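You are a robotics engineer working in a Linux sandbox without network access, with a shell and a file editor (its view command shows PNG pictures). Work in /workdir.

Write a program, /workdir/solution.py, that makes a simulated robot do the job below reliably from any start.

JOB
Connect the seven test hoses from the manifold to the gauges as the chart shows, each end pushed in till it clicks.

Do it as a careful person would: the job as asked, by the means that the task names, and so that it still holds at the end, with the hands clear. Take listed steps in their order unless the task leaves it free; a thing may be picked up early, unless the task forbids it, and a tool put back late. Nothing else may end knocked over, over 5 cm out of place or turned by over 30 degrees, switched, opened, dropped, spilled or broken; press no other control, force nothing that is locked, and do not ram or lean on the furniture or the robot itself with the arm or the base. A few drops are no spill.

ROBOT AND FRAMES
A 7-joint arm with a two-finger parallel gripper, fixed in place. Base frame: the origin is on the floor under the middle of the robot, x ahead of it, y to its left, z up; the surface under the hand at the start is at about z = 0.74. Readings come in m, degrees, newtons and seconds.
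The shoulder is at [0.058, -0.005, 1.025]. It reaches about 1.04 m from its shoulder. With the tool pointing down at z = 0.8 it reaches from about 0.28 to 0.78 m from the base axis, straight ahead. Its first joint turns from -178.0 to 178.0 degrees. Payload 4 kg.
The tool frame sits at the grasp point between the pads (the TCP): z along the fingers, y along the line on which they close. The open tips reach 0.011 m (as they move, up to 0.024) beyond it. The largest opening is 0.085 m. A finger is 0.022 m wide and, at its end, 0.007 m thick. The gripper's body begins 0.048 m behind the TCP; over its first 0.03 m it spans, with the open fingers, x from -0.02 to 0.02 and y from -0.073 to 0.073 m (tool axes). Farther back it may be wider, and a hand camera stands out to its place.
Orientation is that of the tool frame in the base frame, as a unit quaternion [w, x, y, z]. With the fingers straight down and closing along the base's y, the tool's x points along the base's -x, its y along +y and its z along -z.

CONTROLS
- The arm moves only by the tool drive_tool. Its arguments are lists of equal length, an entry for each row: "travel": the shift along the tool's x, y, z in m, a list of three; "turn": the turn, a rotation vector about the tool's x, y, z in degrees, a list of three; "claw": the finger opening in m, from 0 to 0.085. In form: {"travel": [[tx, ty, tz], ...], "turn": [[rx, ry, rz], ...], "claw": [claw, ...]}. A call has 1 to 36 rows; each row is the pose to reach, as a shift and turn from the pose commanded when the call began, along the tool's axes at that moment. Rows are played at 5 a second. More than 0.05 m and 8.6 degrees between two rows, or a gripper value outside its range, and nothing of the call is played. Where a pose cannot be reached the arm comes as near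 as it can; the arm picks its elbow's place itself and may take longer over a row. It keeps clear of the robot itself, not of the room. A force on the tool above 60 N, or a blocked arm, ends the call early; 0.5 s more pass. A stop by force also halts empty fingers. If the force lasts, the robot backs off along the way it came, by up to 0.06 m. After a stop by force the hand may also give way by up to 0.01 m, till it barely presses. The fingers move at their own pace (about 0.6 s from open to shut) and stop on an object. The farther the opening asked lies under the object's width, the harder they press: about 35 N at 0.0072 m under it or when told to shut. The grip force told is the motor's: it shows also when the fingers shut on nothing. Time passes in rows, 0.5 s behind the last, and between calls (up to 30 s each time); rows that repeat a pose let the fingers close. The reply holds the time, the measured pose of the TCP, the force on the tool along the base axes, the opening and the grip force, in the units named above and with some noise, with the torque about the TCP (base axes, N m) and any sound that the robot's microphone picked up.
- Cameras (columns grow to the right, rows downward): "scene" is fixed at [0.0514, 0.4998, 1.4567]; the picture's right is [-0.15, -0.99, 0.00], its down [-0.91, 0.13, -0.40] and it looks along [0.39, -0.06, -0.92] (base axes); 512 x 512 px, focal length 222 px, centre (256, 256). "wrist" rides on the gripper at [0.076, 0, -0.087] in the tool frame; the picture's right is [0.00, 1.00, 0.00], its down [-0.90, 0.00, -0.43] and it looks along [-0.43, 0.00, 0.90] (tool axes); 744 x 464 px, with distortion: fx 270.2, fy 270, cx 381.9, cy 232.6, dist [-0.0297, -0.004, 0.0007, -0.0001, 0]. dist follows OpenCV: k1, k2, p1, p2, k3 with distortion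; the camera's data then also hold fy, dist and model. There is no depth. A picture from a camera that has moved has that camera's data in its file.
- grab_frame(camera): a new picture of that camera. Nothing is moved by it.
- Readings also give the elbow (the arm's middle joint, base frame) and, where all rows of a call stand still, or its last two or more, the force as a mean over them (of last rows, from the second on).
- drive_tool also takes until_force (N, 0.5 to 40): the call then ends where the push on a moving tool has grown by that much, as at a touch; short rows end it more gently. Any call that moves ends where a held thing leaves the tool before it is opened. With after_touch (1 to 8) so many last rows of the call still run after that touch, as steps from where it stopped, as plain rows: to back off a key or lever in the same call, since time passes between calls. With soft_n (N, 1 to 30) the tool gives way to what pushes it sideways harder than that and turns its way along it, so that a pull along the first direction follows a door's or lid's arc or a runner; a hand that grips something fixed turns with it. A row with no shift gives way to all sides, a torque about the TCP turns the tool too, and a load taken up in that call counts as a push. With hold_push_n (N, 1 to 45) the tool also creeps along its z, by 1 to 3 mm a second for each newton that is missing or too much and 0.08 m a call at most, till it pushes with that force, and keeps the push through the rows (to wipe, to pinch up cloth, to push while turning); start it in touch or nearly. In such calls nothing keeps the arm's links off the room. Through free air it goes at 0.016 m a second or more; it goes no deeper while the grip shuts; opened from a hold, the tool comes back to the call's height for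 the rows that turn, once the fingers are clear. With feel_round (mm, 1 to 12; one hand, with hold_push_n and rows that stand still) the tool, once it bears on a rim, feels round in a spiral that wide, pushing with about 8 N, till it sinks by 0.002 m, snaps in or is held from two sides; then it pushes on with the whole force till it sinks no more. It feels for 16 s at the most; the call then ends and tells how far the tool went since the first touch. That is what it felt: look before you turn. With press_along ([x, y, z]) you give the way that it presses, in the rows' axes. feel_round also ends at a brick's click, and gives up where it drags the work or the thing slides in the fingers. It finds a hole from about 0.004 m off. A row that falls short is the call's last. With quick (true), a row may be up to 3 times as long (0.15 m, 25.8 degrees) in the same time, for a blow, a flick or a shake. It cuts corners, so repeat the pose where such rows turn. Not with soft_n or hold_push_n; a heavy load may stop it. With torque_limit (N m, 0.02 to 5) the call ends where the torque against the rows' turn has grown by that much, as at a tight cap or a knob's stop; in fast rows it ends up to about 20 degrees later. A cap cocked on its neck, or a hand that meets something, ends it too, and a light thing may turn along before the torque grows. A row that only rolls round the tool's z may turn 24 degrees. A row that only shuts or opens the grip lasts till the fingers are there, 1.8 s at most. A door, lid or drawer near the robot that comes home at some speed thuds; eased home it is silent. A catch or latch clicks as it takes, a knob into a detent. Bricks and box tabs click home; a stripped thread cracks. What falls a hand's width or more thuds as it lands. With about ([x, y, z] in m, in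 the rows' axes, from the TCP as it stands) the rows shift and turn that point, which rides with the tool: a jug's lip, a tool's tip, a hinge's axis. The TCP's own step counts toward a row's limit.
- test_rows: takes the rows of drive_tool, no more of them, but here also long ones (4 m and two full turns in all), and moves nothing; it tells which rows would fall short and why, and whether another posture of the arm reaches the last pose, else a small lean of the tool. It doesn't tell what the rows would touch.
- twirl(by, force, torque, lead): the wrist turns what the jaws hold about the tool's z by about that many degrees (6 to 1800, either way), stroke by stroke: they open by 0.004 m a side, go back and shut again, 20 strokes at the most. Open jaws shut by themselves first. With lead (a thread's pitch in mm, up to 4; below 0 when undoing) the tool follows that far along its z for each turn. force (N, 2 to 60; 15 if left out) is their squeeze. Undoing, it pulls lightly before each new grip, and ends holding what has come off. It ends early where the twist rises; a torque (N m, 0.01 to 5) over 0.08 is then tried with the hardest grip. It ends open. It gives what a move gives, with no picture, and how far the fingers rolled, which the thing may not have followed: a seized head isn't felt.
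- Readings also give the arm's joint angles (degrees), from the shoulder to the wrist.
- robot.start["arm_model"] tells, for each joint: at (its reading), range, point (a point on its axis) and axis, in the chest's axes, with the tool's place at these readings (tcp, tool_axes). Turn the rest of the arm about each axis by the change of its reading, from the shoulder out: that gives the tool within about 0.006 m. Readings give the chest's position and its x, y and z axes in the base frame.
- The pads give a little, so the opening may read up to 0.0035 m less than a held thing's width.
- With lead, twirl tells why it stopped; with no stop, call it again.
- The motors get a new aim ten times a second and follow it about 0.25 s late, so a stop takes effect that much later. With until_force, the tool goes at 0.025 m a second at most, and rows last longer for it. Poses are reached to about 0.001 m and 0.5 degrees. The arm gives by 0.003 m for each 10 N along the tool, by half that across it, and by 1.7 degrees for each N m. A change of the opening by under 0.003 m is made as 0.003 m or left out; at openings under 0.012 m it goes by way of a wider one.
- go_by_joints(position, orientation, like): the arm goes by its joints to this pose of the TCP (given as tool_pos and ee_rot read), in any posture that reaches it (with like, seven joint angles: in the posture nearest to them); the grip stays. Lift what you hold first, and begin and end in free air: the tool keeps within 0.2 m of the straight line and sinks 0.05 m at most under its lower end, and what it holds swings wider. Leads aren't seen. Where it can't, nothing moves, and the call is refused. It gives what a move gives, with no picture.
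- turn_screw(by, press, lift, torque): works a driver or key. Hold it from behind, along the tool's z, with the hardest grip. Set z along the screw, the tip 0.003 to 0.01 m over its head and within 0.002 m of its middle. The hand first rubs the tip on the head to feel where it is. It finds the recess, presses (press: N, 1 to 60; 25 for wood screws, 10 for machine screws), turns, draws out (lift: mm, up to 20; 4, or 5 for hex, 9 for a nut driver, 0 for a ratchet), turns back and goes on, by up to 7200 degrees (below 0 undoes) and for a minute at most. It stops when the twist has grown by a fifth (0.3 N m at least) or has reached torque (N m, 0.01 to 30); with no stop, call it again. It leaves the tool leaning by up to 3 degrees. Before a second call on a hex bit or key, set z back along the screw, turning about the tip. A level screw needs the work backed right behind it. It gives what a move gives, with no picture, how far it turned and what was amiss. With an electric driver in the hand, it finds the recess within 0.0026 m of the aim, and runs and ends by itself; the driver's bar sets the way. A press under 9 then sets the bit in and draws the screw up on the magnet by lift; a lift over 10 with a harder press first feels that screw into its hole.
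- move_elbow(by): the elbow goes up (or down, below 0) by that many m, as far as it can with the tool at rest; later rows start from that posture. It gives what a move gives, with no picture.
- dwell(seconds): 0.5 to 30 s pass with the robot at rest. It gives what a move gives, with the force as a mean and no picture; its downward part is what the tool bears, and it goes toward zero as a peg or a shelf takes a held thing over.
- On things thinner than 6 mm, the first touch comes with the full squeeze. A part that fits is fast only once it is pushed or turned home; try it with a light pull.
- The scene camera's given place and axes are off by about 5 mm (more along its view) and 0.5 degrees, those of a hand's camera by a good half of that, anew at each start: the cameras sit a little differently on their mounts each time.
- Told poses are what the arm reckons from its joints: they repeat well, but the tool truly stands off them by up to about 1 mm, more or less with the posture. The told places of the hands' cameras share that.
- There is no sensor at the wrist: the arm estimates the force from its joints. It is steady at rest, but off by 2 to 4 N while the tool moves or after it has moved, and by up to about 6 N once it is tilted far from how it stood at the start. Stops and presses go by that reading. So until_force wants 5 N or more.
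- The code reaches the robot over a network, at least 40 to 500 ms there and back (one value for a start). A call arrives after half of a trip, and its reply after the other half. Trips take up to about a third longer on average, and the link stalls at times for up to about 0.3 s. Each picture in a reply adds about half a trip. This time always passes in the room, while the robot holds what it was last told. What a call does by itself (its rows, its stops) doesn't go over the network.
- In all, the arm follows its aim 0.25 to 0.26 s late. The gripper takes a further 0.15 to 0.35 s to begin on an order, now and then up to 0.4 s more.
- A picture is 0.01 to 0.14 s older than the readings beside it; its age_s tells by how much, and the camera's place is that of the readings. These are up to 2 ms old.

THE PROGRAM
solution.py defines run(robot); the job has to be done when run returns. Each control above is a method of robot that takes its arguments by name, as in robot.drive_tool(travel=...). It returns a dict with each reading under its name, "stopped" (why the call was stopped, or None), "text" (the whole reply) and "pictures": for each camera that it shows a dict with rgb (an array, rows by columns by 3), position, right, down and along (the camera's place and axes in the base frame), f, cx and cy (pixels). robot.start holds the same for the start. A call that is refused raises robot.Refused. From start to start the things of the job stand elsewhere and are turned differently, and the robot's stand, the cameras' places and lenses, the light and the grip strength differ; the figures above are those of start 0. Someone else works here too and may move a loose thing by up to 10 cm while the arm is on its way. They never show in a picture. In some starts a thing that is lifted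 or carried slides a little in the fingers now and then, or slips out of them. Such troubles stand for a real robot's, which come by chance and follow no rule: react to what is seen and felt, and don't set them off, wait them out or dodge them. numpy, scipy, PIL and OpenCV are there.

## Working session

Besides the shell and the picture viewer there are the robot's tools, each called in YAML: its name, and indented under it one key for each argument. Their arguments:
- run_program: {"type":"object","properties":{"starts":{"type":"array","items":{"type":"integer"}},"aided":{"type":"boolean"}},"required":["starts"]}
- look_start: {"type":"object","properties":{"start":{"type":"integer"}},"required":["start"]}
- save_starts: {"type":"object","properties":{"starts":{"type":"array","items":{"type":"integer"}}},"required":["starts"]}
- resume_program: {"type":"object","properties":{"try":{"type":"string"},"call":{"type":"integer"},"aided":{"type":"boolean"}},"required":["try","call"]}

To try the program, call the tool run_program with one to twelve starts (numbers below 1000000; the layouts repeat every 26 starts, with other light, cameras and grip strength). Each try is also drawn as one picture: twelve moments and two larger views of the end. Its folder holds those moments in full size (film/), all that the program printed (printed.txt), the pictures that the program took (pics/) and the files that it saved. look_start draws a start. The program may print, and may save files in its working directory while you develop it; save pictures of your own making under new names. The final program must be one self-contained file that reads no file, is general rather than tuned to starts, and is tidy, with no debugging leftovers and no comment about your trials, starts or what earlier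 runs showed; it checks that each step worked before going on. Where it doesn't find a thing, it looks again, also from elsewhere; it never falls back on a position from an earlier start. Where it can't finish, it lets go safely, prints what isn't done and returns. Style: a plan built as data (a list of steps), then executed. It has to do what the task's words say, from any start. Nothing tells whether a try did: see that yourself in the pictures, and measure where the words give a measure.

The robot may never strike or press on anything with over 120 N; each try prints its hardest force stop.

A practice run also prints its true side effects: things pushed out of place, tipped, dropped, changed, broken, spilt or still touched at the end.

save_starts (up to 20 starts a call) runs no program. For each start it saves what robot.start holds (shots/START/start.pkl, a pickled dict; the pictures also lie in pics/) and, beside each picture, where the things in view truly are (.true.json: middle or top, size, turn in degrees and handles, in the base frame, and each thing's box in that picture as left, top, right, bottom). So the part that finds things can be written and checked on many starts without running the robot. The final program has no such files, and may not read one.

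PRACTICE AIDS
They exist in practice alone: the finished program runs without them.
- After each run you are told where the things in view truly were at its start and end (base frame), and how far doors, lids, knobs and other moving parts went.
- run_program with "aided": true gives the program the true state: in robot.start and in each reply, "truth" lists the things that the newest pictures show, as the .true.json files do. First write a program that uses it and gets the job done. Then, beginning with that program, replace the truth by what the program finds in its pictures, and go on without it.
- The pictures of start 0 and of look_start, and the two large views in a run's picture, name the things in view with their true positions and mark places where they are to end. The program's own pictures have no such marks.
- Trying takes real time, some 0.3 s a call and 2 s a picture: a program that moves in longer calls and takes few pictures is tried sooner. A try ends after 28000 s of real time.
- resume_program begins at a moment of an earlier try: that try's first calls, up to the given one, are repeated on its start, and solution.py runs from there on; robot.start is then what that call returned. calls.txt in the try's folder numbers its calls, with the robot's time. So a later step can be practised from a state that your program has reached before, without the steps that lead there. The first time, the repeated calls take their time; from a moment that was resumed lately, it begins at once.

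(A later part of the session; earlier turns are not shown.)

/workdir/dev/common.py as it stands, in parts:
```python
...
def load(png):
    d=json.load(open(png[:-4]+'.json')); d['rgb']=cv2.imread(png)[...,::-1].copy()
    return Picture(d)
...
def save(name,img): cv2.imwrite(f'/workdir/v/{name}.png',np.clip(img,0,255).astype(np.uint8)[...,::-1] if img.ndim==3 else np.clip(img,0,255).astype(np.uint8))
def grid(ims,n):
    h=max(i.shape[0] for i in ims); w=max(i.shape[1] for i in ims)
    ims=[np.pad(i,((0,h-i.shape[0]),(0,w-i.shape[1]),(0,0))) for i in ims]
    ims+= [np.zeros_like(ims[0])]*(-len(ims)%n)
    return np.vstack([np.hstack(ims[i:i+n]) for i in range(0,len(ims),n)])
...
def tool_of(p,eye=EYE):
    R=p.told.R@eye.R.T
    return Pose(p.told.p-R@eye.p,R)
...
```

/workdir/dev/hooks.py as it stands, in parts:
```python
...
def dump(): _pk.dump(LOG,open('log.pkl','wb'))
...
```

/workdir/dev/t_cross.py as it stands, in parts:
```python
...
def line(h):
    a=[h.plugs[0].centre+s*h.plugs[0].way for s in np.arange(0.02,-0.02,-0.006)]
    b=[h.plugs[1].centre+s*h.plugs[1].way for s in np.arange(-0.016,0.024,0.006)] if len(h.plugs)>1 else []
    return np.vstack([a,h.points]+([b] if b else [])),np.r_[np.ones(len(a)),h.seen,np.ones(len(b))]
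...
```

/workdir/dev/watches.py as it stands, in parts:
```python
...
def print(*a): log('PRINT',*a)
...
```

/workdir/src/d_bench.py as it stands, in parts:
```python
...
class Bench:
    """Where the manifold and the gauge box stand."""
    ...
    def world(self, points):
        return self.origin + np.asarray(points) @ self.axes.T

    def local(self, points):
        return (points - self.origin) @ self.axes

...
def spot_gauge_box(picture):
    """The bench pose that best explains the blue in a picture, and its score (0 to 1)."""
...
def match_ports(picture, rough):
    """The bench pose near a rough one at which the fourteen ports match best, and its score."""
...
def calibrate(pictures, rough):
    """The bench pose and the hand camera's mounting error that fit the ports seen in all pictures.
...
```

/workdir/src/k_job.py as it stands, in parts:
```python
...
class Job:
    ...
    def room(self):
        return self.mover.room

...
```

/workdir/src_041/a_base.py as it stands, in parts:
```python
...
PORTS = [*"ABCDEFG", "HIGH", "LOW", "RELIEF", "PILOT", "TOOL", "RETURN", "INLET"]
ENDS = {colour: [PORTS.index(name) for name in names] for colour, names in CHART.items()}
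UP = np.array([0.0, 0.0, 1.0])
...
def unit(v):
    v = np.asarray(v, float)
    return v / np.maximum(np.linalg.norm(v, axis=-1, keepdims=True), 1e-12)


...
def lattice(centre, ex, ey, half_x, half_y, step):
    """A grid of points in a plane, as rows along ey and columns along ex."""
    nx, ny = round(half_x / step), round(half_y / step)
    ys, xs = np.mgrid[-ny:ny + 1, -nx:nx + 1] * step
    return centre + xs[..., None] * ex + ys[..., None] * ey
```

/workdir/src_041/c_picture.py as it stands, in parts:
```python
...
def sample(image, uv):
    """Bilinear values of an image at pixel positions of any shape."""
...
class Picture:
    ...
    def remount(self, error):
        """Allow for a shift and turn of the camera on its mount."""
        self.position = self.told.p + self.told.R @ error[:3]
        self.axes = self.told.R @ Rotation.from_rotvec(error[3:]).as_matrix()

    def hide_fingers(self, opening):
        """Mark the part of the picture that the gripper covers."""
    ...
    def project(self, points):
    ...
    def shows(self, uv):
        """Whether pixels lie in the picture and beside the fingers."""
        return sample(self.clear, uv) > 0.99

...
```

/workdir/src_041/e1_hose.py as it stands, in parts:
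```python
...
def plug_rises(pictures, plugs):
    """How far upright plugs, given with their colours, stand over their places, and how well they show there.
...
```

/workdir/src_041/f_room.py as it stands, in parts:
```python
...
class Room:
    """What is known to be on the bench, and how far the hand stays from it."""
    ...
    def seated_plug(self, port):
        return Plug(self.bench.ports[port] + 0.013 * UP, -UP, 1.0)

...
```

run_program:
  starts: [104,105,106,107,109,112,116,118,119,120,124,126]

```text
start 104: the program ran to its end; ended at 2060 s after 846 calls; force stops 0; side effects: none; picture: runs/042_start104/film.png
truly, at the start (base frame, m): red test hose middle [0.469, 0.242, 0.743]; red hose plug middle [0.378, 0.301, 0.747], turned 126.0 degrees; red hose plug middle [0.406, 0.33, 0.747], turned 141.0 degrees; blue test hose middle [0.013, 0.634, 0.743]; blue hose plug middle [0.079, 0.549, 0.747], turned 139.0 degrees; blue hose plug middle [0.106, 0.58, 0.747], turned 147.0 degrees; yellow test hose middle [0.691, 0.388, 0.743]; yellow hose plug middle [0.593, 0.433, 0.747], turned 148.0 degrees; yellow hose plug middle [0.616, 0.466, 0.747], turned 145.0 degrees; green test hose middle [0.14, 0.784, 0.744]; green hose plug middle [0.229, 0.724, 0.748], turned -22.0 degrees; green hose plug middle [0.248, 0.761, 0.747], turned 175.0 degrees; white test hose middle [0.533, 0.184, 0.745]; white hose plug middle [0.432, 0.217, 0.747], turned 90.0 degrees; white hose plug middle [0.448, 0.25, 0.748], turned -27.0 degrees; orange test hose middle [0.155, 0.73, 0.745]
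truly, at the end (base frame, m): red test hose middle [0.333, 0.553, 0.825]; red hose plug middle [0.23, 0.577, 0.795], turned 44.0 degrees; red hose plug middle [0.385, 0.605, 0.795], turned -77.0 degrees; blue test hose middle [0.246, 0.624, 0.868]; blue hose plug middle [0.262, 0.545, 0.795], turned -164.0 degrees; blue hose plug middle [0.321, 0.668, 0.797], turned -56.0 degrees; yellow test hose middle [0.393, 0.483, 0.832]; yellow hose plug middle [0.293, 0.513, 0.795], turned 26.0 degrees; yellow hose plug middle [0.448, 0.541, 0.795], turned -98.0 degrees; green test hose middle [0.374, 0.56, 0.874]; green hose plug middle [0.325, 0.481, 0.795], turned 76.0 degrees; green hose plug middle [0.353, 0.637, 0.795], turned -47.0 degrees; white test hose middle [0.435, 0.472, 0.89]; white hose plug middle [0.358, 0.449, 0.795], turned -54.0 degrees; white hose plug middle [0.512, 0.477, 0.795], turned -75.0 degrees; orange test hose middle [0.441, 0.499, 0.869]
plug in both ends of the yellow hose: the hand was stopped
plug in both ends of the blue hose: the blue plug is no longer where it was
plug in both ends of the blue hose: the hand was stopped

start 105: the program ran to its end; ended at 1953 s after 863 calls; force stops 0; side effects: none; picture: runs/042_start105/film.png
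truly, at the start (base frame, m): red test hose middle [0.438, 0.192, 0.743]; red hose plug middle [0.341, 0.226, 0.747], turned 163.0 degrees; red hose plug middle [0.379, 0.238, 0.747], turned 51.0 degrees; blue test hose middle [0.067, 0.56, 0.743]; blue hose plug middle [0.15, 0.492, 0.747], turned 152.0 degrees; blue hose plug middle [0.169, 0.527, 0.747], turned 160.0 degrees; yellow test hose middle [0.714, 0.259, 0.743]; yellow hose plug middle [0.64, 0.338, 0.747], turned 126.0 degrees; yellow hose plug middle [0.674, 0.359, 0.747], turned 122.0 degrees; green test hose middle [0.14, 0.733, 0.743]; green hose plug middle [0.237, 0.684, 0.747], turned 167.0 degrees; green hose plug middle [0.248, 0.722, 0.747], turned 162.0 degrees; white test hose middle [0.49, 0.072, 0.743]; white hose plug middle [0.41, 0.144, 0.747], turned 131.0 degrees; white hose plug middle [0.442, 0.168, 0.747], turned 117.0 degrees; orange test hose middle [0.041, 0.682, 0.743]
truly, at the end (base frame, m): red test hose middle [0.321, 0.545, 0.827]; red hose plug middle [0.386, 0.534, 0.795], turned -30.0 degrees; red hose plug middle [0.23, 0.506, 0.795], turned 45.0 degrees; blue test hose middle [0.345, 0.515, 0.838]; blue hose plug middle [0.322, 0.597, 0.795], turned -150.0 degrees; blue hose plug middle [0.261, 0.474, 0.795], turned -142.0 degrees; yellow test hose middle [0.396, 0.413, 0.844]; yellow hose plug middle [0.293, 0.442, 0.795], turned 16.0 degrees; yellow hose plug middle [0.449, 0.471, 0.795], turned -91.0 degrees; green test hose middle [0.323, 0.478, 0.828]; green hose plug middle [0.325, 0.41, 0.795], turned -155.0 degrees; green hose plug middle [0.353, 0.566, 0.795], turned 147.0 degrees; white test hose middle [0.427, 0.427, 0.829]; white hose plug middle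 [0.357, 0.379, 0.795], turned -53.0 degrees; white hose plug middle [0.513, 0.407, 0.795], turned 168.0 degrees; orange test hose middle [0.442, 0.426, 0.872]
plug in both ends of the white hose: the plug did not find port INLET

start 106: the program ran to its end; ended at 2146 s after 989 calls; force stops 0; side effects: none; picture: runs/042_start106/film.png
truly, at the start (base frame, m): red test hose middle [0.421, -0.27, 0.745]; red hose plug middle [0.397, -0.164, 0.747], turned 63.0 degrees; red hose plug middle [0.438, -0.163, 0.748], turned -89.0 degrees; blue test hose middle [0.286, 0.357, 0.743]; blue hose plug middle [0.323, 0.256, 0.747], turned 123.0 degrees; blue hose plug middle [0.357, 0.276, 0.747], turned 131.0 degrees; yellow test hose middle [0.563, -0.288, 0.743]; yellow hose plug middle [0.573, -0.18, 0.747], turned 76.0 degrees; yellow hose plug middle [0.612, -0.192, 0.747], turned 75.0 degrees; green test hose middle [0.561, 0.375, 0.743]; green hose plug middle [0.597, 0.273, 0.747], turned 124.0 degrees; green hose plug middle [0.632, 0.293, 0.747], turned 119.0 degrees; white test hose middle [0.283, -0.265, 0.743]; white hose plug middle [0.296, -0.158, 0.747], turned 76.0 degrees; white hose plug middle [0.334, -0.17, 0.747], turned 69.0 degrees; orange test hose middle [0.48, 0.299, 0.743]
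truly, at the end (base frame, m): red test hose middle [0.492, 0.154, 0.84]; red hose plug middle [0.42, 0.195, 0.795], turned -100.0 degrees; red hose plug middle [0.55, 0.105, 0.795], turned 122.0 degrees; blue test hose middle [0.509, 0.119, 0.86]; blue hose plug middle [0.55, 0.194, 0.796], turned -173.0 degrees; blue hose plug middle [0.421, 0.149, 0.796], turned 158.0 degrees; yellow test hose middle [0.514, 0.101, 0.818]; yellow hose plug middle [0.55, 0.015, 0.795], turned 120.0 degrees; yellow hose plug middle [0.421, 0.105, 0.795], turned 79.0 degrees; green test hose middle [0.519, 0.122, 0.828]; green hose plug middle [0.549, 0.15, 0.795], turned 139.0 degrees; green hose plug middle [0.42, 0.06, 0.796], turned -104.0 degrees; white test hose middle [0.516, 0.003, 0.815]; white hose plug middle [0.42, 0.014, 0.795], turned -53.0 degrees; white hose plug middle [0.55, -0.075, 0.795], turned -29.0 degrees; orange test hose middle [0.47, 0.049, 0.839]
plug in both ends of the orange hose: the plug did not stay in port PILOT
press doubtful plugs home: something is in the way before port TOOL
press doubtful plugs home: something is in the way before port TOOL

start 107: the program ran to its end; ended at 2519 s after 1086 calls; force stops 0; side effects: none; picture: runs/042_start107/film.png
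truly, at the start (base frame, m): red test hose middle [0.553, 0.101, 0.743]; red hose plug middle [0.467, 0.167, 0.747], turned 128.0 degrees; red hose plug middle [0.497, 0.194, 0.747], turned 122.0 degrees; blue test hose middle [0.079, 0.504, 0.743]; blue hose plug middle [0.129, 0.408, 0.747], turned 129.0 degrees; blue hose plug middle [0.16, 0.433, 0.747], turned 137.0 degrees; yellow test hose middle [0.696, 0.218, 0.746]; yellow hose plug middle [0.643, 0.309, 0.747], turned 87.0 degrees; yellow hose plug middle [0.676, 0.326, 0.747], turned 146.0 degrees; green test hose middle [0.233, 0.695, 0.743]; green hose plug middle [0.314, 0.623, 0.747], turned 153.0 degrees; green hose plug middle [0.335, 0.658, 0.747], turned 148.0 degrees; white test hose middle [0.471, 0.069, 0.743]; white hose plug middle [0.377, 0.12, 0.747], turned 147.0 degrees; white hose plug middle [0.402, 0.151, 0.747], turned 137.0 degrees; orange test hose middle [0.168, 0.588, 0.743]
truly, at the end (base frame, m): red test hose middle [0.329, 0.405, 0.837]; red hose plug middle [0.23, 0.435, 0.795], turned 32.0 degrees; red hose plug middle [0.385, 0.463, 0.795], turned -109.0 degrees; blue test hose middle [0.341, 0.443, 0.86]; blue hose plug middle [0.322, 0.527, 0.795], turned 179.0 degrees; blue hose plug middle [0.262, 0.403, 0.795], turned -158.0 degrees; yellow test hose middle [0.38, 0.34, 0.843]; yellow hose plug middle [0.449, 0.399, 0.795], turned 67.0 degrees; yellow hose plug middle [0.294, 0.372, 0.795], turned 135.0 degrees; green test hose middle [0.318, 0.411, 0.825]; green hose plug middle [0.325, 0.339, 0.795], turned -137.0 degrees; green hose plug middle [0.354, 0.495, 0.795], turned 137.0 degrees; white test hose middle [0.438, 0.35, 0.82]; white hose plug middle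 [0.357, 0.308, 0.795], turned -54.0 degrees; white hose plug middle [0.512, 0.337, 0.795], turned 44.0 degrees; orange test hose middle [0.418, 0.378, 0.829]
plug in both ends of the white hose: the fingers came down on something
plug in both ends of the black hose: the plug did not find port RETURN
plug in one end of the orange hose: the plug did not stay in port F
plug in one end of the orange hose: the fingers came down on something
plug in one end of the orange hose: a hose is caught on something

start 109: the program ran to its end; ended at 2041 s after 793 calls; force stops 0; side effects: none; picture: runs/042_start109/film.png
truly, at the start (base frame, m): red test hose middle [0.442, 0.085, 0.751]; red hose plug middle [0.358, 0.141, 0.749], turned 55.0 degrees; red hose plug middle [0.376, 0.17, 0.749], turned 33.0 degrees; blue test hose middle [0.058, 0.454, 0.743]; blue hose plug middle [0.155, 0.407, 0.747], turned 165.0 degrees; blue hose plug middle [0.165, 0.445, 0.747], turned 173.0 degrees; yellow test hose middle [0.757, 0.265, 0.743]; yellow hose plug middle [0.655, 0.301, 0.747], turned 153.0 degrees; yellow hose plug middle [0.675, 0.335, 0.747], turned 150.0 degrees; green test hose middle [0.222, 0.682, 0.743]; green hose plug middle [0.315, 0.626, 0.747], turned 163.0 degrees; green hose plug middle [0.328, 0.663, 0.747], turned 158.0 degrees; white test hose middle [0.532, 0.041, 0.744]; white hose plug middle [0.427, 0.057, 0.747], turned 155.0 degrees; white hose plug middle [0.435, 0.087, 0.748], turned -15.0 degrees; orange test hose middle [0.165, 0.629, 0.743]
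truly, at the end (base frame, m): red test hose middle [0.318, 0.403, 0.857]; red hose plug middle [0.385, 0.463, 0.795], turned -85.0 degrees; red hose plug middle [0.23, 0.435, 0.795], turned 125.0 degrees; blue test hose middle [0.341, 0.447, 0.857]; blue hose plug middle [0.321, 0.527, 0.795], turned 102.0 degrees; blue hose plug middle [0.261, 0.403, 0.795], turned -154.0 degrees; yellow test hose middle [0.353, 0.408, 0.818]; yellow hose plug middle [0.294, 0.371, 0.795], turned -85.0 degrees; yellow hose plug middle [0.449, 0.4, 0.795], turned 152.0 degrees; green test hose middle [0.379, 0.407, 0.851]; green hose plug middle [0.325, 0.34, 0.795], turned -167.0 degrees; green hose plug middle [0.353, 0.495, 0.795], turned 136.0 degrees; white test hose middle [0.44, 0.286, 0.822]; white hose plug middle [0.357, 0.308, 0.795], turned 4.0 degrees; white hose plug middle [0.513, 0.336, 0.795], turned 46.0 degrees; orange test hose middle [0.365, 0.365, 0.854]
plug in both ends of the black hose: the fingers came down on something

start 112: the program ran to its end; ended at 1982 s after 771 calls; force stops 0; side effects: none; picture: runs/042_start112/film.png
truly, at the start (base frame, m): red test hose middle [0.399, -0.19, 0.745]; red hose plug middle [0.434, -0.088, 0.747], turned 44.0 degrees; red hose plug middle [0.469, -0.108, 0.747], turned 74.0 degrees; blue test hose middle [0.475, 0.366, 0.743]; blue hose plug middle [0.421, 0.274, 0.747], turned 73.0 degrees; blue hose plug middle [0.456, 0.259, 0.747], turned 77.0 degrees; yellow test hose middle [0.811, -0.276, 0.743]; yellow hose plug middle [0.742, -0.192, 0.747], turned 122.0 degrees; yellow hose plug middle [0.777, -0.173, 0.747], turned 119.0 degrees; green test hose middle [0.648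, 0.369, 0.743]; green hose plug middle [0.618, 0.265, 0.747], turned 88.0 degrees; white test hose middle [0.377, -0.275, 0.743]; white hose plug middle [0.409, -0.172, 0.747], turned 51.0 degrees; white hose plug middle [0.444, -0.19, 0.747], turned 50.0 degrees; orange test hose middle [0.538, 0.374, 0.745]; orange hose plug middle [0.537, 0.267, 0.747], turned -8.0 degrees
truly, at the end (base frame, m): red test hose middle [0.57, 0.103, 0.845]; red hose plug middle [0.52, 0.195, 0.795], turned -12.0 degrees; red hose plug middle [0.65, 0.105, 0.795], turned -163.0 degrees; blue test hose middle [0.607, 0.137, 0.869]; blue hose plug middle [0.65, 0.195, 0.795], turned 41.0 degrees; blue hose plug middle [0.52, 0.15, 0.795], turned 168.0 degrees; yellow test hose middle [0.589, 0.068, 0.831]; yellow hose plug middle [0.52, 0.105, 0.795], turned -101.0 degrees; yellow hose plug middle [0.65, 0.015, 0.795], turned 179.0 degrees; green test hose middle [0.562, 0.118, 0.869]; green hose plug middle [0.65, 0.15, 0.795], turned -49.0 degrees; green hose plug middle [0.52, 0.06, 0.795], turned 145.0 degrees; white test hose middle [0.613, 0.002, 0.851]; white hose plug middle [0.52, 0.015, 0.795], turned -42.0 degrees; white hose plug middle [0.65, -0.075, 0.795], turned -41.0 degrees; orange test hose middle [0.567, 0.048, 0.859]

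start 116: the program ran to its end; ended at 2783 s after 1234 calls; force stops 0; side effects: none; picture: runs/042_start116/film.png
truly, at the start (base frame, m): red test hose middle [0.686, 0.182, 0.743]; red hose plug middle [0.604, 0.252, 0.747], turned 126.0 degrees; red hose plug middle [0.635, 0.277, 0.747], turned 120.0 degrees; blue test hose middle [0.331, 0.595, 0.743]; blue hose plug middle [0.415, 0.532, 0.747], turned 163.0 degrees; blue hose plug middle [0.429, 0.552, 0.747], turned 156.0 degrees; yellow test hose middle [0.687, 0.313, 0.749]; yellow hose plug middle [0.592, 0.344, 0.747], turned -146.0 degrees; yellow hose plug middle [0.602, 0.383, 0.747], turned 78.0 degrees; green test hose middle [0.341, 0.738, 0.745]; green hose plug middle [0.398, 0.654, 0.748], turned -65.0 degrees; green hose plug middle [0.424, 0.672, 0.747], turned -12.0 degrees; white test hose middle [0.582, 0.092, 0.743]; white hose plug middle [0.511, 0.173, 0.747], turned 123.0 degrees; white hose plug middle [0.545, 0.193, 0.747], turned 116.0 degrees; orange test hose middle [0.237, 0.662, 0.744]
truly, at the end (base frame, m): red test hose middle [0.485, 0.522, 0.822]; red hose plug middle [0.371, 0.506, 0.795], turned -18.0 degrees; red hose plug middle [0.527, 0.534, 0.795], turned -143.0 degrees; blue test hose middle [0.44, 0.53, 0.88]; blue hose plug middle [0.463, 0.598, 0.795], turned 57.0 degrees; blue hose plug middle [0.403, 0.474, 0.795], turned -79.0 degrees; yellow test hose middle [0.532, 0.481, 0.858]; yellow hose plug middle [0.59, 0.47, 0.795], turned -166.0 degrees; yellow hose plug middle [0.435, 0.442, 0.795], turned 126.0 degrees; green test hose middle [0.5, 0.49, 0.889]; green hose plug middle [0.495, 0.566, 0.795], turned 157.0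 degrees; green hose plug middle [0.467, 0.41, 0.795], turned 175.0 degrees; white test hose middle [0.551, 0.418, 0.833]; white hose plug middle [0.499, 0.379, 0.795], turned 103.0 degrees; white hose plug middle [0.654, 0.407, 0.795], turned 96.0 degrees; orange test hose middle [0.536, 0.43, 0.89]
plug in one end of the yellow hose: the fingers did not get hold of the yellow hose
plug in one end of the yellow hose: the hand was stopped
plug in one end of the black hose: the hand was stopped
plug in one end of the black hose: the plug has shifted in the fingers
plug in both ends of the orange hose: the orange plug is no longer where it was
clear the way for the red hose: the hand was stopped
plug in one end of the green hose: the hand was stopped

start 118: the program ran to its end; ended at 2709 s after 1056 calls; force stops 0; side effects: none; picture: runs/042_start118/film.png
truly, at the start (base frame, m): red test hose middle [0.612, 0.074, 0.743]; blue test hose middle [0.092, 0.524, 0.743]; blue hose plug middle [0.158, 0.439, 0.747], turned 139.0 degrees; blue hose plug middle [0.184, 0.469, 0.747], turned 146.0 degrees; yellow test hose middle [0.81, 0.201, 0.743]; yellow hose plug middle [0.717, 0.255, 0.747], turned 143.0 degrees; yellow hose plug middle [0.743, 0.285, 0.747], turned 139.0 degrees; green test hose middle [0.257, 0.693, 0.743]; green hose plug middle [0.289, 0.589, 0.747], turned 121.0 degrees; green hose plug middle [0.324, 0.608, 0.747], turned 116.0 degrees; white test hose middle [0.592, -0.019, 0.743]; white hose plug middle [0.508, 0.047, 0.747], turned 129.0 degrees; white hose plug middle [0.537, 0.074, 0.747], turned 128.0 degrees; orange test hose middle [0.172, 0.482, 0.745]; orange hose plug middle [0.232, 0.392, 0.747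], turned 132.0 degrees; orange hose plug middle [0.261, 0.42, 0.747], turned -167.0 degrees
truly, at the end (base frame, m): red test hose middle [0.398, 0.404, 0.824]; red hose plug middle [0.301, 0.435, 0.795], turned 24.0 degrees; red hose plug middle [0.456, 0.463, 0.796], turned -117.0 degrees; blue test hose middle [0.416, 0.456, 0.844]; blue hose plug middle [0.391, 0.528, 0.795], turned 121.0 degrees; blue hose plug middle [0.332, 0.403, 0.795], turned -153.0 degrees; yellow test hose middle [0.452, 0.349, 0.86]; yellow hose plug middle [0.364, 0.371, 0.795], turned -69.0 degrees; yellow hose plug middle [0.519, 0.4, 0.795], turned 155.0 degrees; green test hose middle [0.456, 0.427, 0.837]; green hose plug middle [0.424, 0.495, 0.795], turned 175.0 degrees; green hose plug middle [0.395, 0.339, 0.796], turned -97.0 degrees; white test hose middle [0.505, 0.354, 0.865]; white hose plug middle [0.583, 0.336, 0.795], turned -137.0 degrees; white hose plug middle [0.429, 0.308, 0.796], turned 180.0 degrees; orange test hose middle [0.426, 0.368, 0.836]
plug in one end of the white hose: the hand was stopped
plug in one end of the white hose: the fingers came down on something
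plug in both ends of the orange hose: the plug did not find port PILOT
plug in one end of the red hose: the hand was stopped
plug in both ends of the blue hose: a hose is caught on something

start 119: the program ran to its end; ended at 2862 s after 1153 calls; force stops 0; side effects: none; picture: runs/042_start119/film.png
truly, at the start (base frame, m): red test hose middle [0.479, -0.219, 0.743]; red hose plug middle [0.518, -0.119, 0.747], turned 35.0 degrees; red hose plug middle [0.553, -0.14, 0.747], turned 35.0 degrees; blue test hose middle [0.612, 0.289, 0.743]; blue hose plug middle [0.537, 0.211, 0.747], turned 57.0 degrees; blue hose plug middle [0.571, 0.19, 0.747], turned 65.0 degrees; yellow test hose middle [0.84, -0.326, 0.743]; yellow hose plug middle [0.819, -0.221, 0.747], turned 94.0 degrees; yellow hose plug middle [0.859, -0.22, 0.747], turned 90.0 degrees; green test hose middle [0.75, 0.378, 0.746]; green hose plug middle [0.761, 0.273, 0.747], turned -85.0 degrees; green hose plug middle [0.797, 0.287, 0.748], turned -58.0 degrees; white test hose middle [0.57, -0.316, 0.743]; white hose plug middle [0.528, -0.219, 0.747], turned 104.0 degrees; white hose plug middle [0.563, -0.208, 0.747], turned 104.0 degrees; orange test hose middle [0.698, 0.299, 0.743]
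truly, at the end (base frame, m): red test hose middle [0.679, 0.128, 0.835]; red hose plug middle [0.62, 0.145, 0.795], turned -102.0 degrees; red hose plug middle [0.75, 0.055, 0.795], turned 105.0 degrees; blue test hose middle [0.716, 0.086, 0.85]; blue hose plug middle [0.62, 0.1, 0.795], turned 19.0 degrees; blue hose plug middle [0.75, 0.145, 0.795], turned -66.0 degrees; yellow test hose middle [0.679, -0.034, 0.845]; yellow hose plug middle [0.62, 0.055, 0.795], turned 23.0 degrees; yellow hose plug middle [0.75, -0.035, 0.795], turned -47.0 degrees; green test hose middle [0.725, 0.043, 0.84]; green hose plug middle [0.62, 0.01, 0.795], turned 50.0 degrees; green hose plug middle [0.75, 0.1, 0.795], turned 147.0 degrees; white test hose middle [0.712, -0.069, 0.817]; white hose plug middle [0.621, -0.036, 0.795], turned -91.0 degrees; white hose plug middle [0.75, -0.125, 0.795], turned -57.0 degrees; orange test hose middle [0.678, -0.017, 0.845]
plug in both ends of the orange hose: the orange plug is no longer where it was
plug in both ends of the orange hose: the fingers came down on something
plug in both ends of the orange hose: the fingers did not get hold of the orange hose
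plug in both ends of the orange hose: a plug was pulled out of its port
plug in one end of the orange hose: the orange plug is no longer where it was
plug in both ends of the orange hose: the orange plug is no longer where it was

start 120: the program ran to its end; ended at 2685 s after 1062 calls; force stops 0; side effects: none; picture: runs/042_start120/film.png
truly, at the start (base frame, m): red test hose middle [0.167, -0.338, 0.743]; red hose plug middle [0.265, -0.292, 0.747], turned 12.0 degrees; red hose plug middle [0.275, -0.331, 0.747], turned -43.0 degrees; blue test hose middle [0.54, -0.028, 0.743]; blue hose plug middle [0.473, -0.112, 0.747], turned 63.0 degrees; blue hose plug middle [0.509, -0.131, 0.747], turned 70.0 degrees; yellow test hose middle [0.296, -0.673, 0.743]; yellow hose plug middle [0.372, -0.596, 0.747], turned 38.0 degrees; yellow hose plug middle [0.395, -0.629, 0.747], turned 34.0 degrees; green test hose middle [0.858, -0.243, 0.743]; green hose plug middle [0.751, -0.264, 0.747], turned 25.0 degrees; green hose plug middle [0.766, -0.301, 0.747], turned 20.0 degrees; white test hose middle [0.112, -0.448, 0.743]; white hose plug middle [0.193, -0.377, 0.747], turned 37.0 degrees; white hose plug middle [0.213, -0.411, 0.747], turned 28.0 degrees; orange test hose middle [0.685, -0.121, 0.743]
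truly, at the end (base frame, m): red test hose middle [0.508, -0.294, 0.836]; red hose plug middle [0.542, -0.195, 0.796], turned -63.0 degrees; red hose plug middle [0.569, -0.35, 0.795], turned -137.0 degrees; blue test hose middle [0.572, -0.228, 0.842]; blue hose plug middle [0.509, -0.226, 0.795], turned 123.0 degrees; blue hose plug middle [0.633, -0.287, 0.795], turned 30.0 degrees; yellow test hose middle [0.443, -0.357, 0.845]; yellow hose plug middle [0.477, -0.258, 0.795], turned -92.0 degrees; yellow hose plug middle [0.506, -0.414, 0.795], turned 163.0 degrees; green test hose middle [0.534, -0.283, 0.81]; green hose plug middle [0.446, -0.29, 0.795], turned 102.0 degrees; green hose plug middle [0.601, -0.318, 0.795], turned 34.0 degrees; white test hose middle [0.405, -0.406, 0.823]; white hose plug middle [0.414, -0.321, 0.795], turned 87.0 degrees; white hose plug middle [0.442, -0.477, 0.797], turned -148.0 degrees; orange test hose middle [0.454, -0.414, 0.86]
plug in both ends of the white hose: the plug is not in port E
plug in both ends of the black hose: the fingers did not get hold of the black hose
plug in both ends of the black hose: the fingers did not get hold of the black hose

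start 124: the program ran to its end; ended at 2083 s after 810 calls; force stops 0; side effects: none; picture: runs/042_start124/film.png
truly, at the start (base frame, m): red test hose middle [0.407, -0.342, 0.743]; red hose plug middle [0.399, -0.234, 0.747], turned 80.0 degrees; red hose plug middle [0.438, -0.238, 0.747], turned 74.0 degrees; blue test hose middle [0.352, 0.201, 0.743]; blue hose plug middle [0.333, 0.095, 0.747], turned 90.0 degrees; blue hose plug middle [0.373, 0.095, 0.747], turned 98.0 degrees; yellow test hose middle [0.581, -0.379, 0.743]; yellow hose plug middle [0.584, -0.271, 0.747], turned 81.0 degrees; yellow hose plug middle [0.623, -0.28, 0.747], turned 78.0 degrees; green test hose middle [0.61, 0.299, 0.743]; green hose plug middle [0.545, 0.213, 0.747], turned 67.0 degrees; green hose plug middle [0.581, 0.195, 0.747], turned 62.0 degrees; white test hose middle [0.268, -0.284, 0.743]; white hose plug middle [0.299, -0.182, 0.747], turned 62.0 degrees; white hose plug middle [0.335, -0.2, 0.747], turned 27.0 degrees; orange test hose middle [0.492, 0.293, 0.743]
truly, at the end (base frame, m): red test hose middle [0.47, 0.007, 0.827]; red hose plug middle [0.421, 0.095, 0.795], turned -34.0 degrees; red hose plug middle [0.55, 0.005, 0.795], turned 168.0 degrees; blue test hose middle [0.493, 0.041, 0.887]; blue hose plug middle [0.55, 0.095, 0.795], turned 80.0 degrees; blue hose plug middle [0.421, 0.049, 0.795], turned 138.0 degrees; yellow test hose middle [0.459, -0.081, 0.845]; yellow hose plug middle [0.42, 0.005, 0.795], turned -101.0 degrees; yellow hose plug middle [0.55, -0.085, 0.795], turned -144.0 degrees; green test hose middle [0.508, -0.025, 0.842]; green hose plug middle [0.55, 0.05, 0.795], turned 31.0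 degrees; green hose plug middle [0.419, -0.041, 0.798], turned -104.0 degrees; white test hose middle [0.512, -0.107, 0.82]; white hose plug middle [0.421, -0.085, 0.795], turned -97.0 degrees; white hose plug middle [0.55, -0.175, 0.795], turned -32.0 degrees; orange test hose middle [0.513, -0.127, 0.864]
plug in both ends of the yellow hose: the hand was stopped
plug in both ends of the red hose: the hand was stopped
plug in both ends of the green hose: a hose is caught on something
plug in both ends of the green hose: the fingers did not get hold of the green hose

start 126: the program ran to its end; ended at 2805 s after 1167 calls; force stops 0; side effects: none; picture: runs/042_start126/film.png
truly, at the start (base frame, m): red test hose middle [0.475, 0.201, 0.746]; red hose plug middle [0.379, 0.25, 0.747], turned -177.0 degrees; blue test hose middle [0.062, 0.545, 0.743]; blue hose plug middle [0.15, 0.482, 0.747], turned 156.0 degrees; blue hose plug middle [0.166, 0.519, 0.747], turned 163.0 degrees; yellow test hose middle [0.722, 0.239, 0.743]; green test hose middle [0.177, 0.795, 0.743]; green hose plug middle [0.239, 0.707, 0.747], turned 139.0 degrees; green hose plug middle [0.267, 0.736, 0.747], turned 135.0 degrees; white test hose middle [0.534, 0.102, 0.743]; orange test hose middle [0.105, 0.693, 0.743]; orange hose plug middle [0.145, 0.593, 0.747], turned 124.0 degrees; orange hose plug middle [0.179, 0.614, 0.747], turned 124.0 degrees; black test hose middle [0.564, 0.241, 0.743]; black hose plug middle [0.49, 0.319, 0.747], turned 127.0 degrees; black hose plug middle [0.524, 0.341, 0.747], turned 121.0 degrees
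truly, at the end (base frame, m): red test hose middle [0.29, 0.541, 0.842]; red hose plug middle [0.23, 0.506, 0.796], turned -55.0 degrees; red hose plug middle [0.385, 0.534, 0.797], turned 169.0 degrees; blue test hose middle [0.239, 0.551, 0.834]; blue hose plug middle [0.262, 0.474, 0.795], turned 29.0 degrees; blue hose plug middle [0.322, 0.597, 0.795], turned 62.0 degrees; yellow test hose middle [0.393, 0.406, 0.816]; yellow hose plug middle [0.294, 0.442, 0.795], turned -13.0 degrees; yellow hose plug middle [0.449, 0.47, 0.796], turned -96.0 degrees; green test hose middle [0.302, 0.496, 0.868]; green hose plug middle [0.325, 0.411, 0.796], turned 154.0 degrees; green hose plug middle [0.353, 0.566, 0.795], turned 4.0 degrees; white test hose middle [0.422, 0.391, 0.869]; white hose plug middle [0.357, 0.379, 0.795], turned 49.0 degrees; white hose plug middle [0.513, 0.407, 0.795], turned 178.0 degrees; orange test hose middle [0.393, 0.425, 0.801]
plug in both ends of the white hose: the fingers came down on something
plug in both ends of the white hose: the fingers did not get hold of the white hose
plug in both ends of the white hose: the hand was stopped
plug in both ends of the white hose: a hose is caught on something
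plug in one end of the blue hose: the plug did not find port B
plug in one end of the blue hose: the hand was stopped
plug in both ends of the blue hose: a hose is caught on something
```

```bash
cd /workdir; ls runs/042_start124 runs/042_start124/film; ls runs/042_start124/pics | tail -8; ls runs/042_start124/pics | grep -c true; tail -22 runs/042_start124/calls.txt | cut -c1-200; cat runs/042_start124/printed.txt
```

```text
runs/042_start124:
calls.txt
film
film.png
pics
printed.txt
solution.py

runs/042_start124/film:
00_0s.png
01_65s.png
02_121s.png
03_206s.png
04_333s.png
05_460s.png
06_731s.png
07_952s.png
08_1180s.png
09_1462s.png
10_1714s.png
11_2083s.png
862_wrist.json
862_wrist.png
865_wrist.json
865_wrist.png
869_wrist.json
869_wrist.png
872_wrist.json
872_wrist.png
0
789 2045.2 s go_by_joints
790 2047.3 s go_by_joints
791 2047.5 s grab_frame
792 2048.9 s go_by_joints
793 2050.8 s go_by_joints
794 2052.2 s go_by_joints
795 2052.3 s grab_frame
796 2055.5 s go_by_joints
797 2057.3 s go_by_joints
798 2057.5 s grab_frame
799 2065.0 s go_by_joints
800 2065.2 s grab_frame
801 2067.0 s go_by_joints
802 2068.3 s go_by_joints
803 2068.5 s grab_frame
804 2070.0 s go_by_joints
805 2072.8 s go_by_joints
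806 2074.0 s go_by_joints
807 2074.2 s grab_frame
808 2077.1 s go_by_joints
809 2082.4 s go_by_joints
810 2082.6 s grab_frame
plug in both ends of the yellow hose: the hand was stopped
plug in both ends of the red hose: the hand was stopped
plug in both ends of the green hose: a hose is caught on something
plug in both ends of the green hose: the fingers did not get hold of the green hose
```

View /workdir/runs/042_start124/film.png

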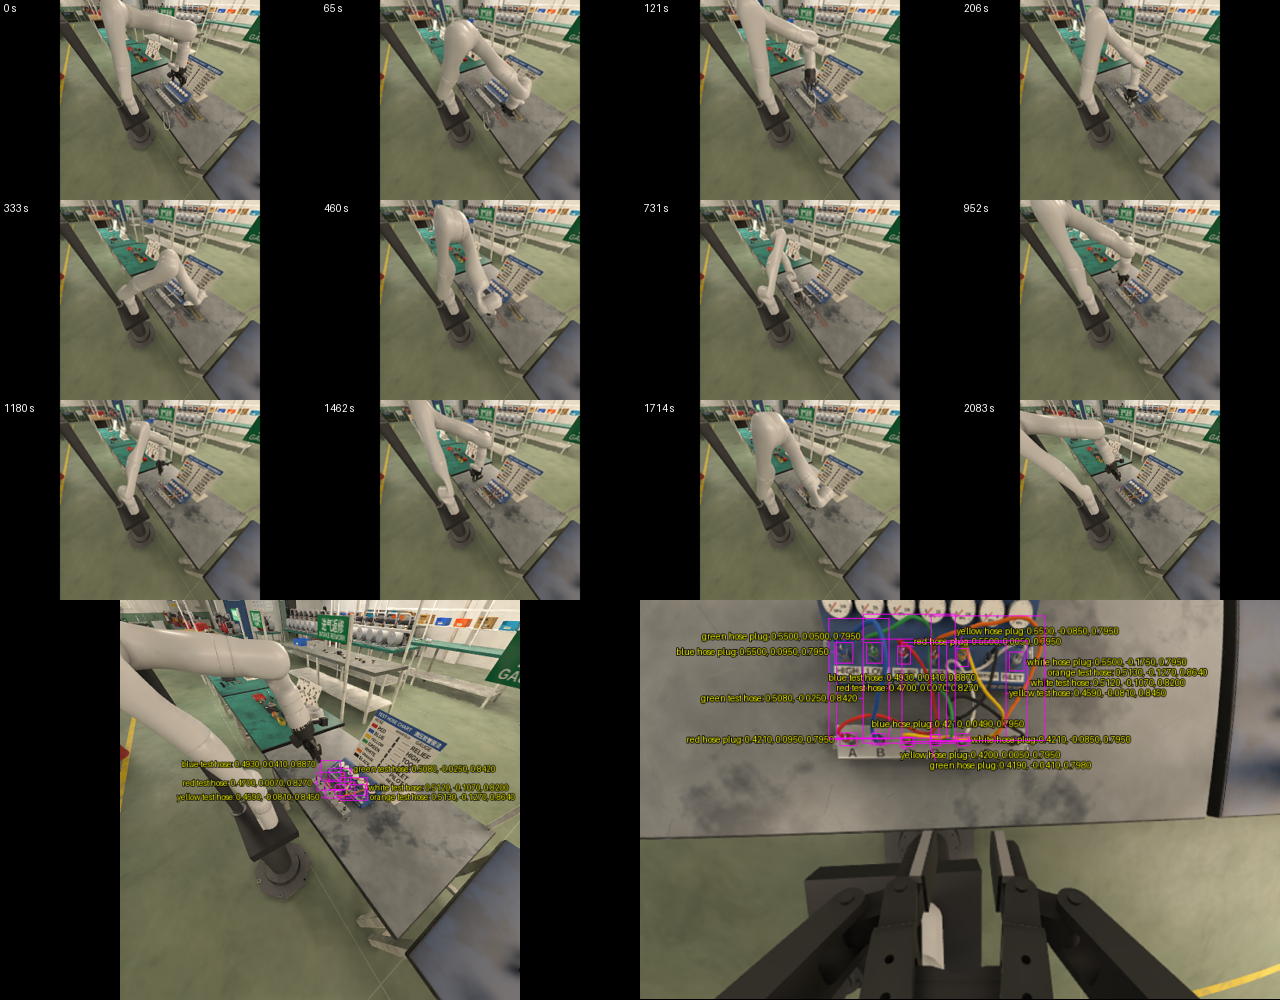

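```bash
cd /workdir; export OMP_NUM_THREADS=1 OPENBLAS_NUM_THREADS=1; cat > dev/x_end.py <<'E'
exec(open('/workdir/dev/common.py').read())
def files(d): return sorted([f for f in glob.glob(d+'/pics/*.png') if not os.path.basename(f).startswith('000')],key=lambda f:int(os.path.basename(f).split('_')[0]))
def get(f,m=None,bal=1):
    p=load(f); p.tool=tool_of(p); p.hide_fingers(0.03); p.rgb*=bal
    if m is not None: p.remount(m)
    return p
def setup(d):
    F=files(d); i=[k for k,f in enumerate(F) if 'scene' in f][0]
    rough=spot_gauge_box(load(F[i]))[0]; P=[get(f) for f in F[i+1:i+6]]
    b,m=calibrate(P,match_ports(P[0],rough)[0]); ov=P[0]
    table=lattice(b.world([0,0.05,0]),b.ex,b.ey,0.4,0.1,0.005); uv=ov.project(table[abs(b.local(table)[...,0])>0.2]); grey=np.median(sample(ov.rgb,uv[ov.shows(uv)]),0)
    return F,b,m,grey.mean()/grey
OWNER={p:c for c,e in ENDS.items() for p in e}
if __name__=='__main__':
  print('    ',' '.join('%9s'%p for p in PORTS)); out={}
  for d in sorted(glob.glob('/workdir/runs/042_start*')):
    F,b,m,bal=setup(d); room=Room(b)
    P=[get(f,m,bal) for f in F[-7:-1]]
    r,s=plug_rises(P,[(OWNER[k],room.seated_plug(k)) for k in range(14)])
    calls=open(d+'/calls.txt').read().splitlines(); g=[i for i,l in enumerate(calls) if 'grab' in l]
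    print(d[-3:],' '.join('%4.1f/%.2f'%(a*1000,c) for a,c in zip(r,s)),'calls after',g[-1]-g[-2]); out[d]=(b.origin,b.yaw,m,bal)
  pickle.dump(out,open('/workdir/end42.pkl','wb'))
E
time python3 dev/x_end.py
```

```text
             A         B         C         D         E         F         G      HIGH       LOW    RELIEF     PILOT      TOOL    RETURN     INLET
104 -0.2/0.55  2.8/0.50  0.0/0.57 -0.5/0.52  0.2/0.43 -0.5/0.61  0.2/0.55  0.8/0.54  0.0/0.54 -0.5/0.53 -0.2/0.49  0.2/0.40 -0.2/0.50 -1.0/0.54 calls after 46
105  0.5/0.58 -0.5/0.53  0.5/0.51  0.2/0.52  0.0/0.49  0.0/0.57  0.0/0.57  0.0/0.46 -0.8/0.53 -0.2/0.49  0.8/0.43 -1.0/0.37  0.5/0.40 -0.5/0.52 calls after 4
106  0.0/0.60 -0.2/0.53  0.0/0.56  1.0/0.51 -0.5/0.44  0.0/0.50 -0.5/0.52 -0.2/0.54  0.0/0.52  0.2/0.44 -0.2/0.49  2.0/0.45 -1.0/0.44 -1.0/0.55 calls after 60
107  0.0/0.60 -0.5/0.54  1.0/0.53  0.0/0.54  0.0/0.48  0.0/0.60  0.0/0.57  0.0/0.54 -0.8/0.53  0.2/0.52  0.0/0.60  0.5/0.46  2.0/0.35  1.2/0.55 calls after 46
109  0.8/0.58 -0.2/0.51  0.0/0.54  1.0/0.50  0.0/0.45  0.0/0.57  0.0/0.47  0.8/0.51  0.5/0.54 -0.5/0.52 -0.2/0.52  0.2/0.53  0.0/0.49  0.2/0.54 calls after 3
112  0.0/0.61  0.0/0.56 -0.2/0.58  0.0/0.56  0.2/0.49 -0.5/0.61  0.0/0.54  0.5/0.52  0.0/0.48 -0.8/0.50 -0.2/0.51  0.2/0.59  0.0/0.58  0.2/0.52 calls after 3
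116 -0.2/0.58 -0.2/0.49  0.0/0.49 -0.5/0.48  0.2/0.42 -0.2/0.55  0.5/0.47  0.0/0.46  0.0/0.41  0.2/0.47 -0.2/0.40  0.5/0.44  0.2/0.42 -0.2/0.50 calls after 3
118 -0.5/0.59  0.0/0.54 -0.2/0.56  0.2/0.57  0.8/0.46 -0.2/0.58 -0.2/0.55 -0.2/0.52  0.0/0.51  0.8/0.47  0.0/0.46  0.2/0.54  0.0/0.48  0.5/0.57 calls after 3
119 -0.8/0.60 -0.5/0.53  0.5/0.57 -0.2/0.55  0.8/0.44  0.2/0.57  0.0/0.55  0.2/0.46  0.0/0.43  0.0/0.53 -0.2/0.47 -1.0/0.55  0.2/0.36  0.5/0.51 calls after 4
120  0.5/0.56 -0.2/0.55  0.2/0.52  0.2/0.52 -0.2/0.45 -0.5/0.52  0.0/0.51 -0.5/0.49 -0.2/0.50  0.0/0.43 -0.2/0.45 -0.2/0.54  0.0/0.36  0.8/0.56 calls after 3
124  0.2/0.60  0.0/0.52  0.2/0.56  0.8/0.54  1.0/0.42 -1.2/0.56 -1.0/0.55  0.0/0.58  0.0/0.54 -0.2/0.46 -0.8/0.49  0.0/0.43  0.8/0.40 -0.5/0.59 calls after 3
126  0.0/0.63  2.3/0.55  0.2/0.56  0.0/0.59 -0.2/0.49 -1.5/0.57  0.5/0.57 -0.2/0.52 -0.8/0.46  0.0/0.54 -1.2/0.53 -0.2/0.52  0.0/0.47 -0.8/0.52 calls after 46
real	0m50.034s
user	0m45.575s
sys	0m1.771s
```

```bash
cd /workdir; export OMP_NUM_THREADS=1 OPENBLAS_NUM_THREADS=1; cat > dev/x_end2.py <<'E'
__name__='x'
exec(open('/workdir/dev/x_end.py').read())
S=pickle.load(open('/workdir/end42.pkl','rb')); ims=[]
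for a in sys.argv[1:]:
    n,port=a.split(':'); d='/workdir/runs/042_start'+n; o,yaw,m,bal=S[d]; b=Bench(o[0],o[1],yaw); k=PORTS.index(port)
    for f in files(d)[-7:-1]:
        p=get(f,m,bal); c=b.ports[k]+0.015*UP; side=unit(np.cross(UP,c-p.position))
        g=lattice(c,-side,-UP,0.026,0.026,0.00025); im=np.ascontiguousarray(np.clip(sample(p.rgb,p.project(g)),0,255).astype(np.uint8))
        for z in (0,0.021):
            y=int(round(104-(z-0.015)/0.00025)); cv2.line(im,(0,y),(30,y),(255,0,255),1); cv2.line(im,(179,y),(209,y),(255,0,255),1)
        cv2.putText(im,a,(3,14),0,0.5,(255,0,255),1); ims.append(im)
save('m',grid(ims,6))
E
python3 dev/x_end2.py 124:D 124:C 104:HIGH 120:INLET 126:RELIEF 104:B
```

```text
(no output)
```

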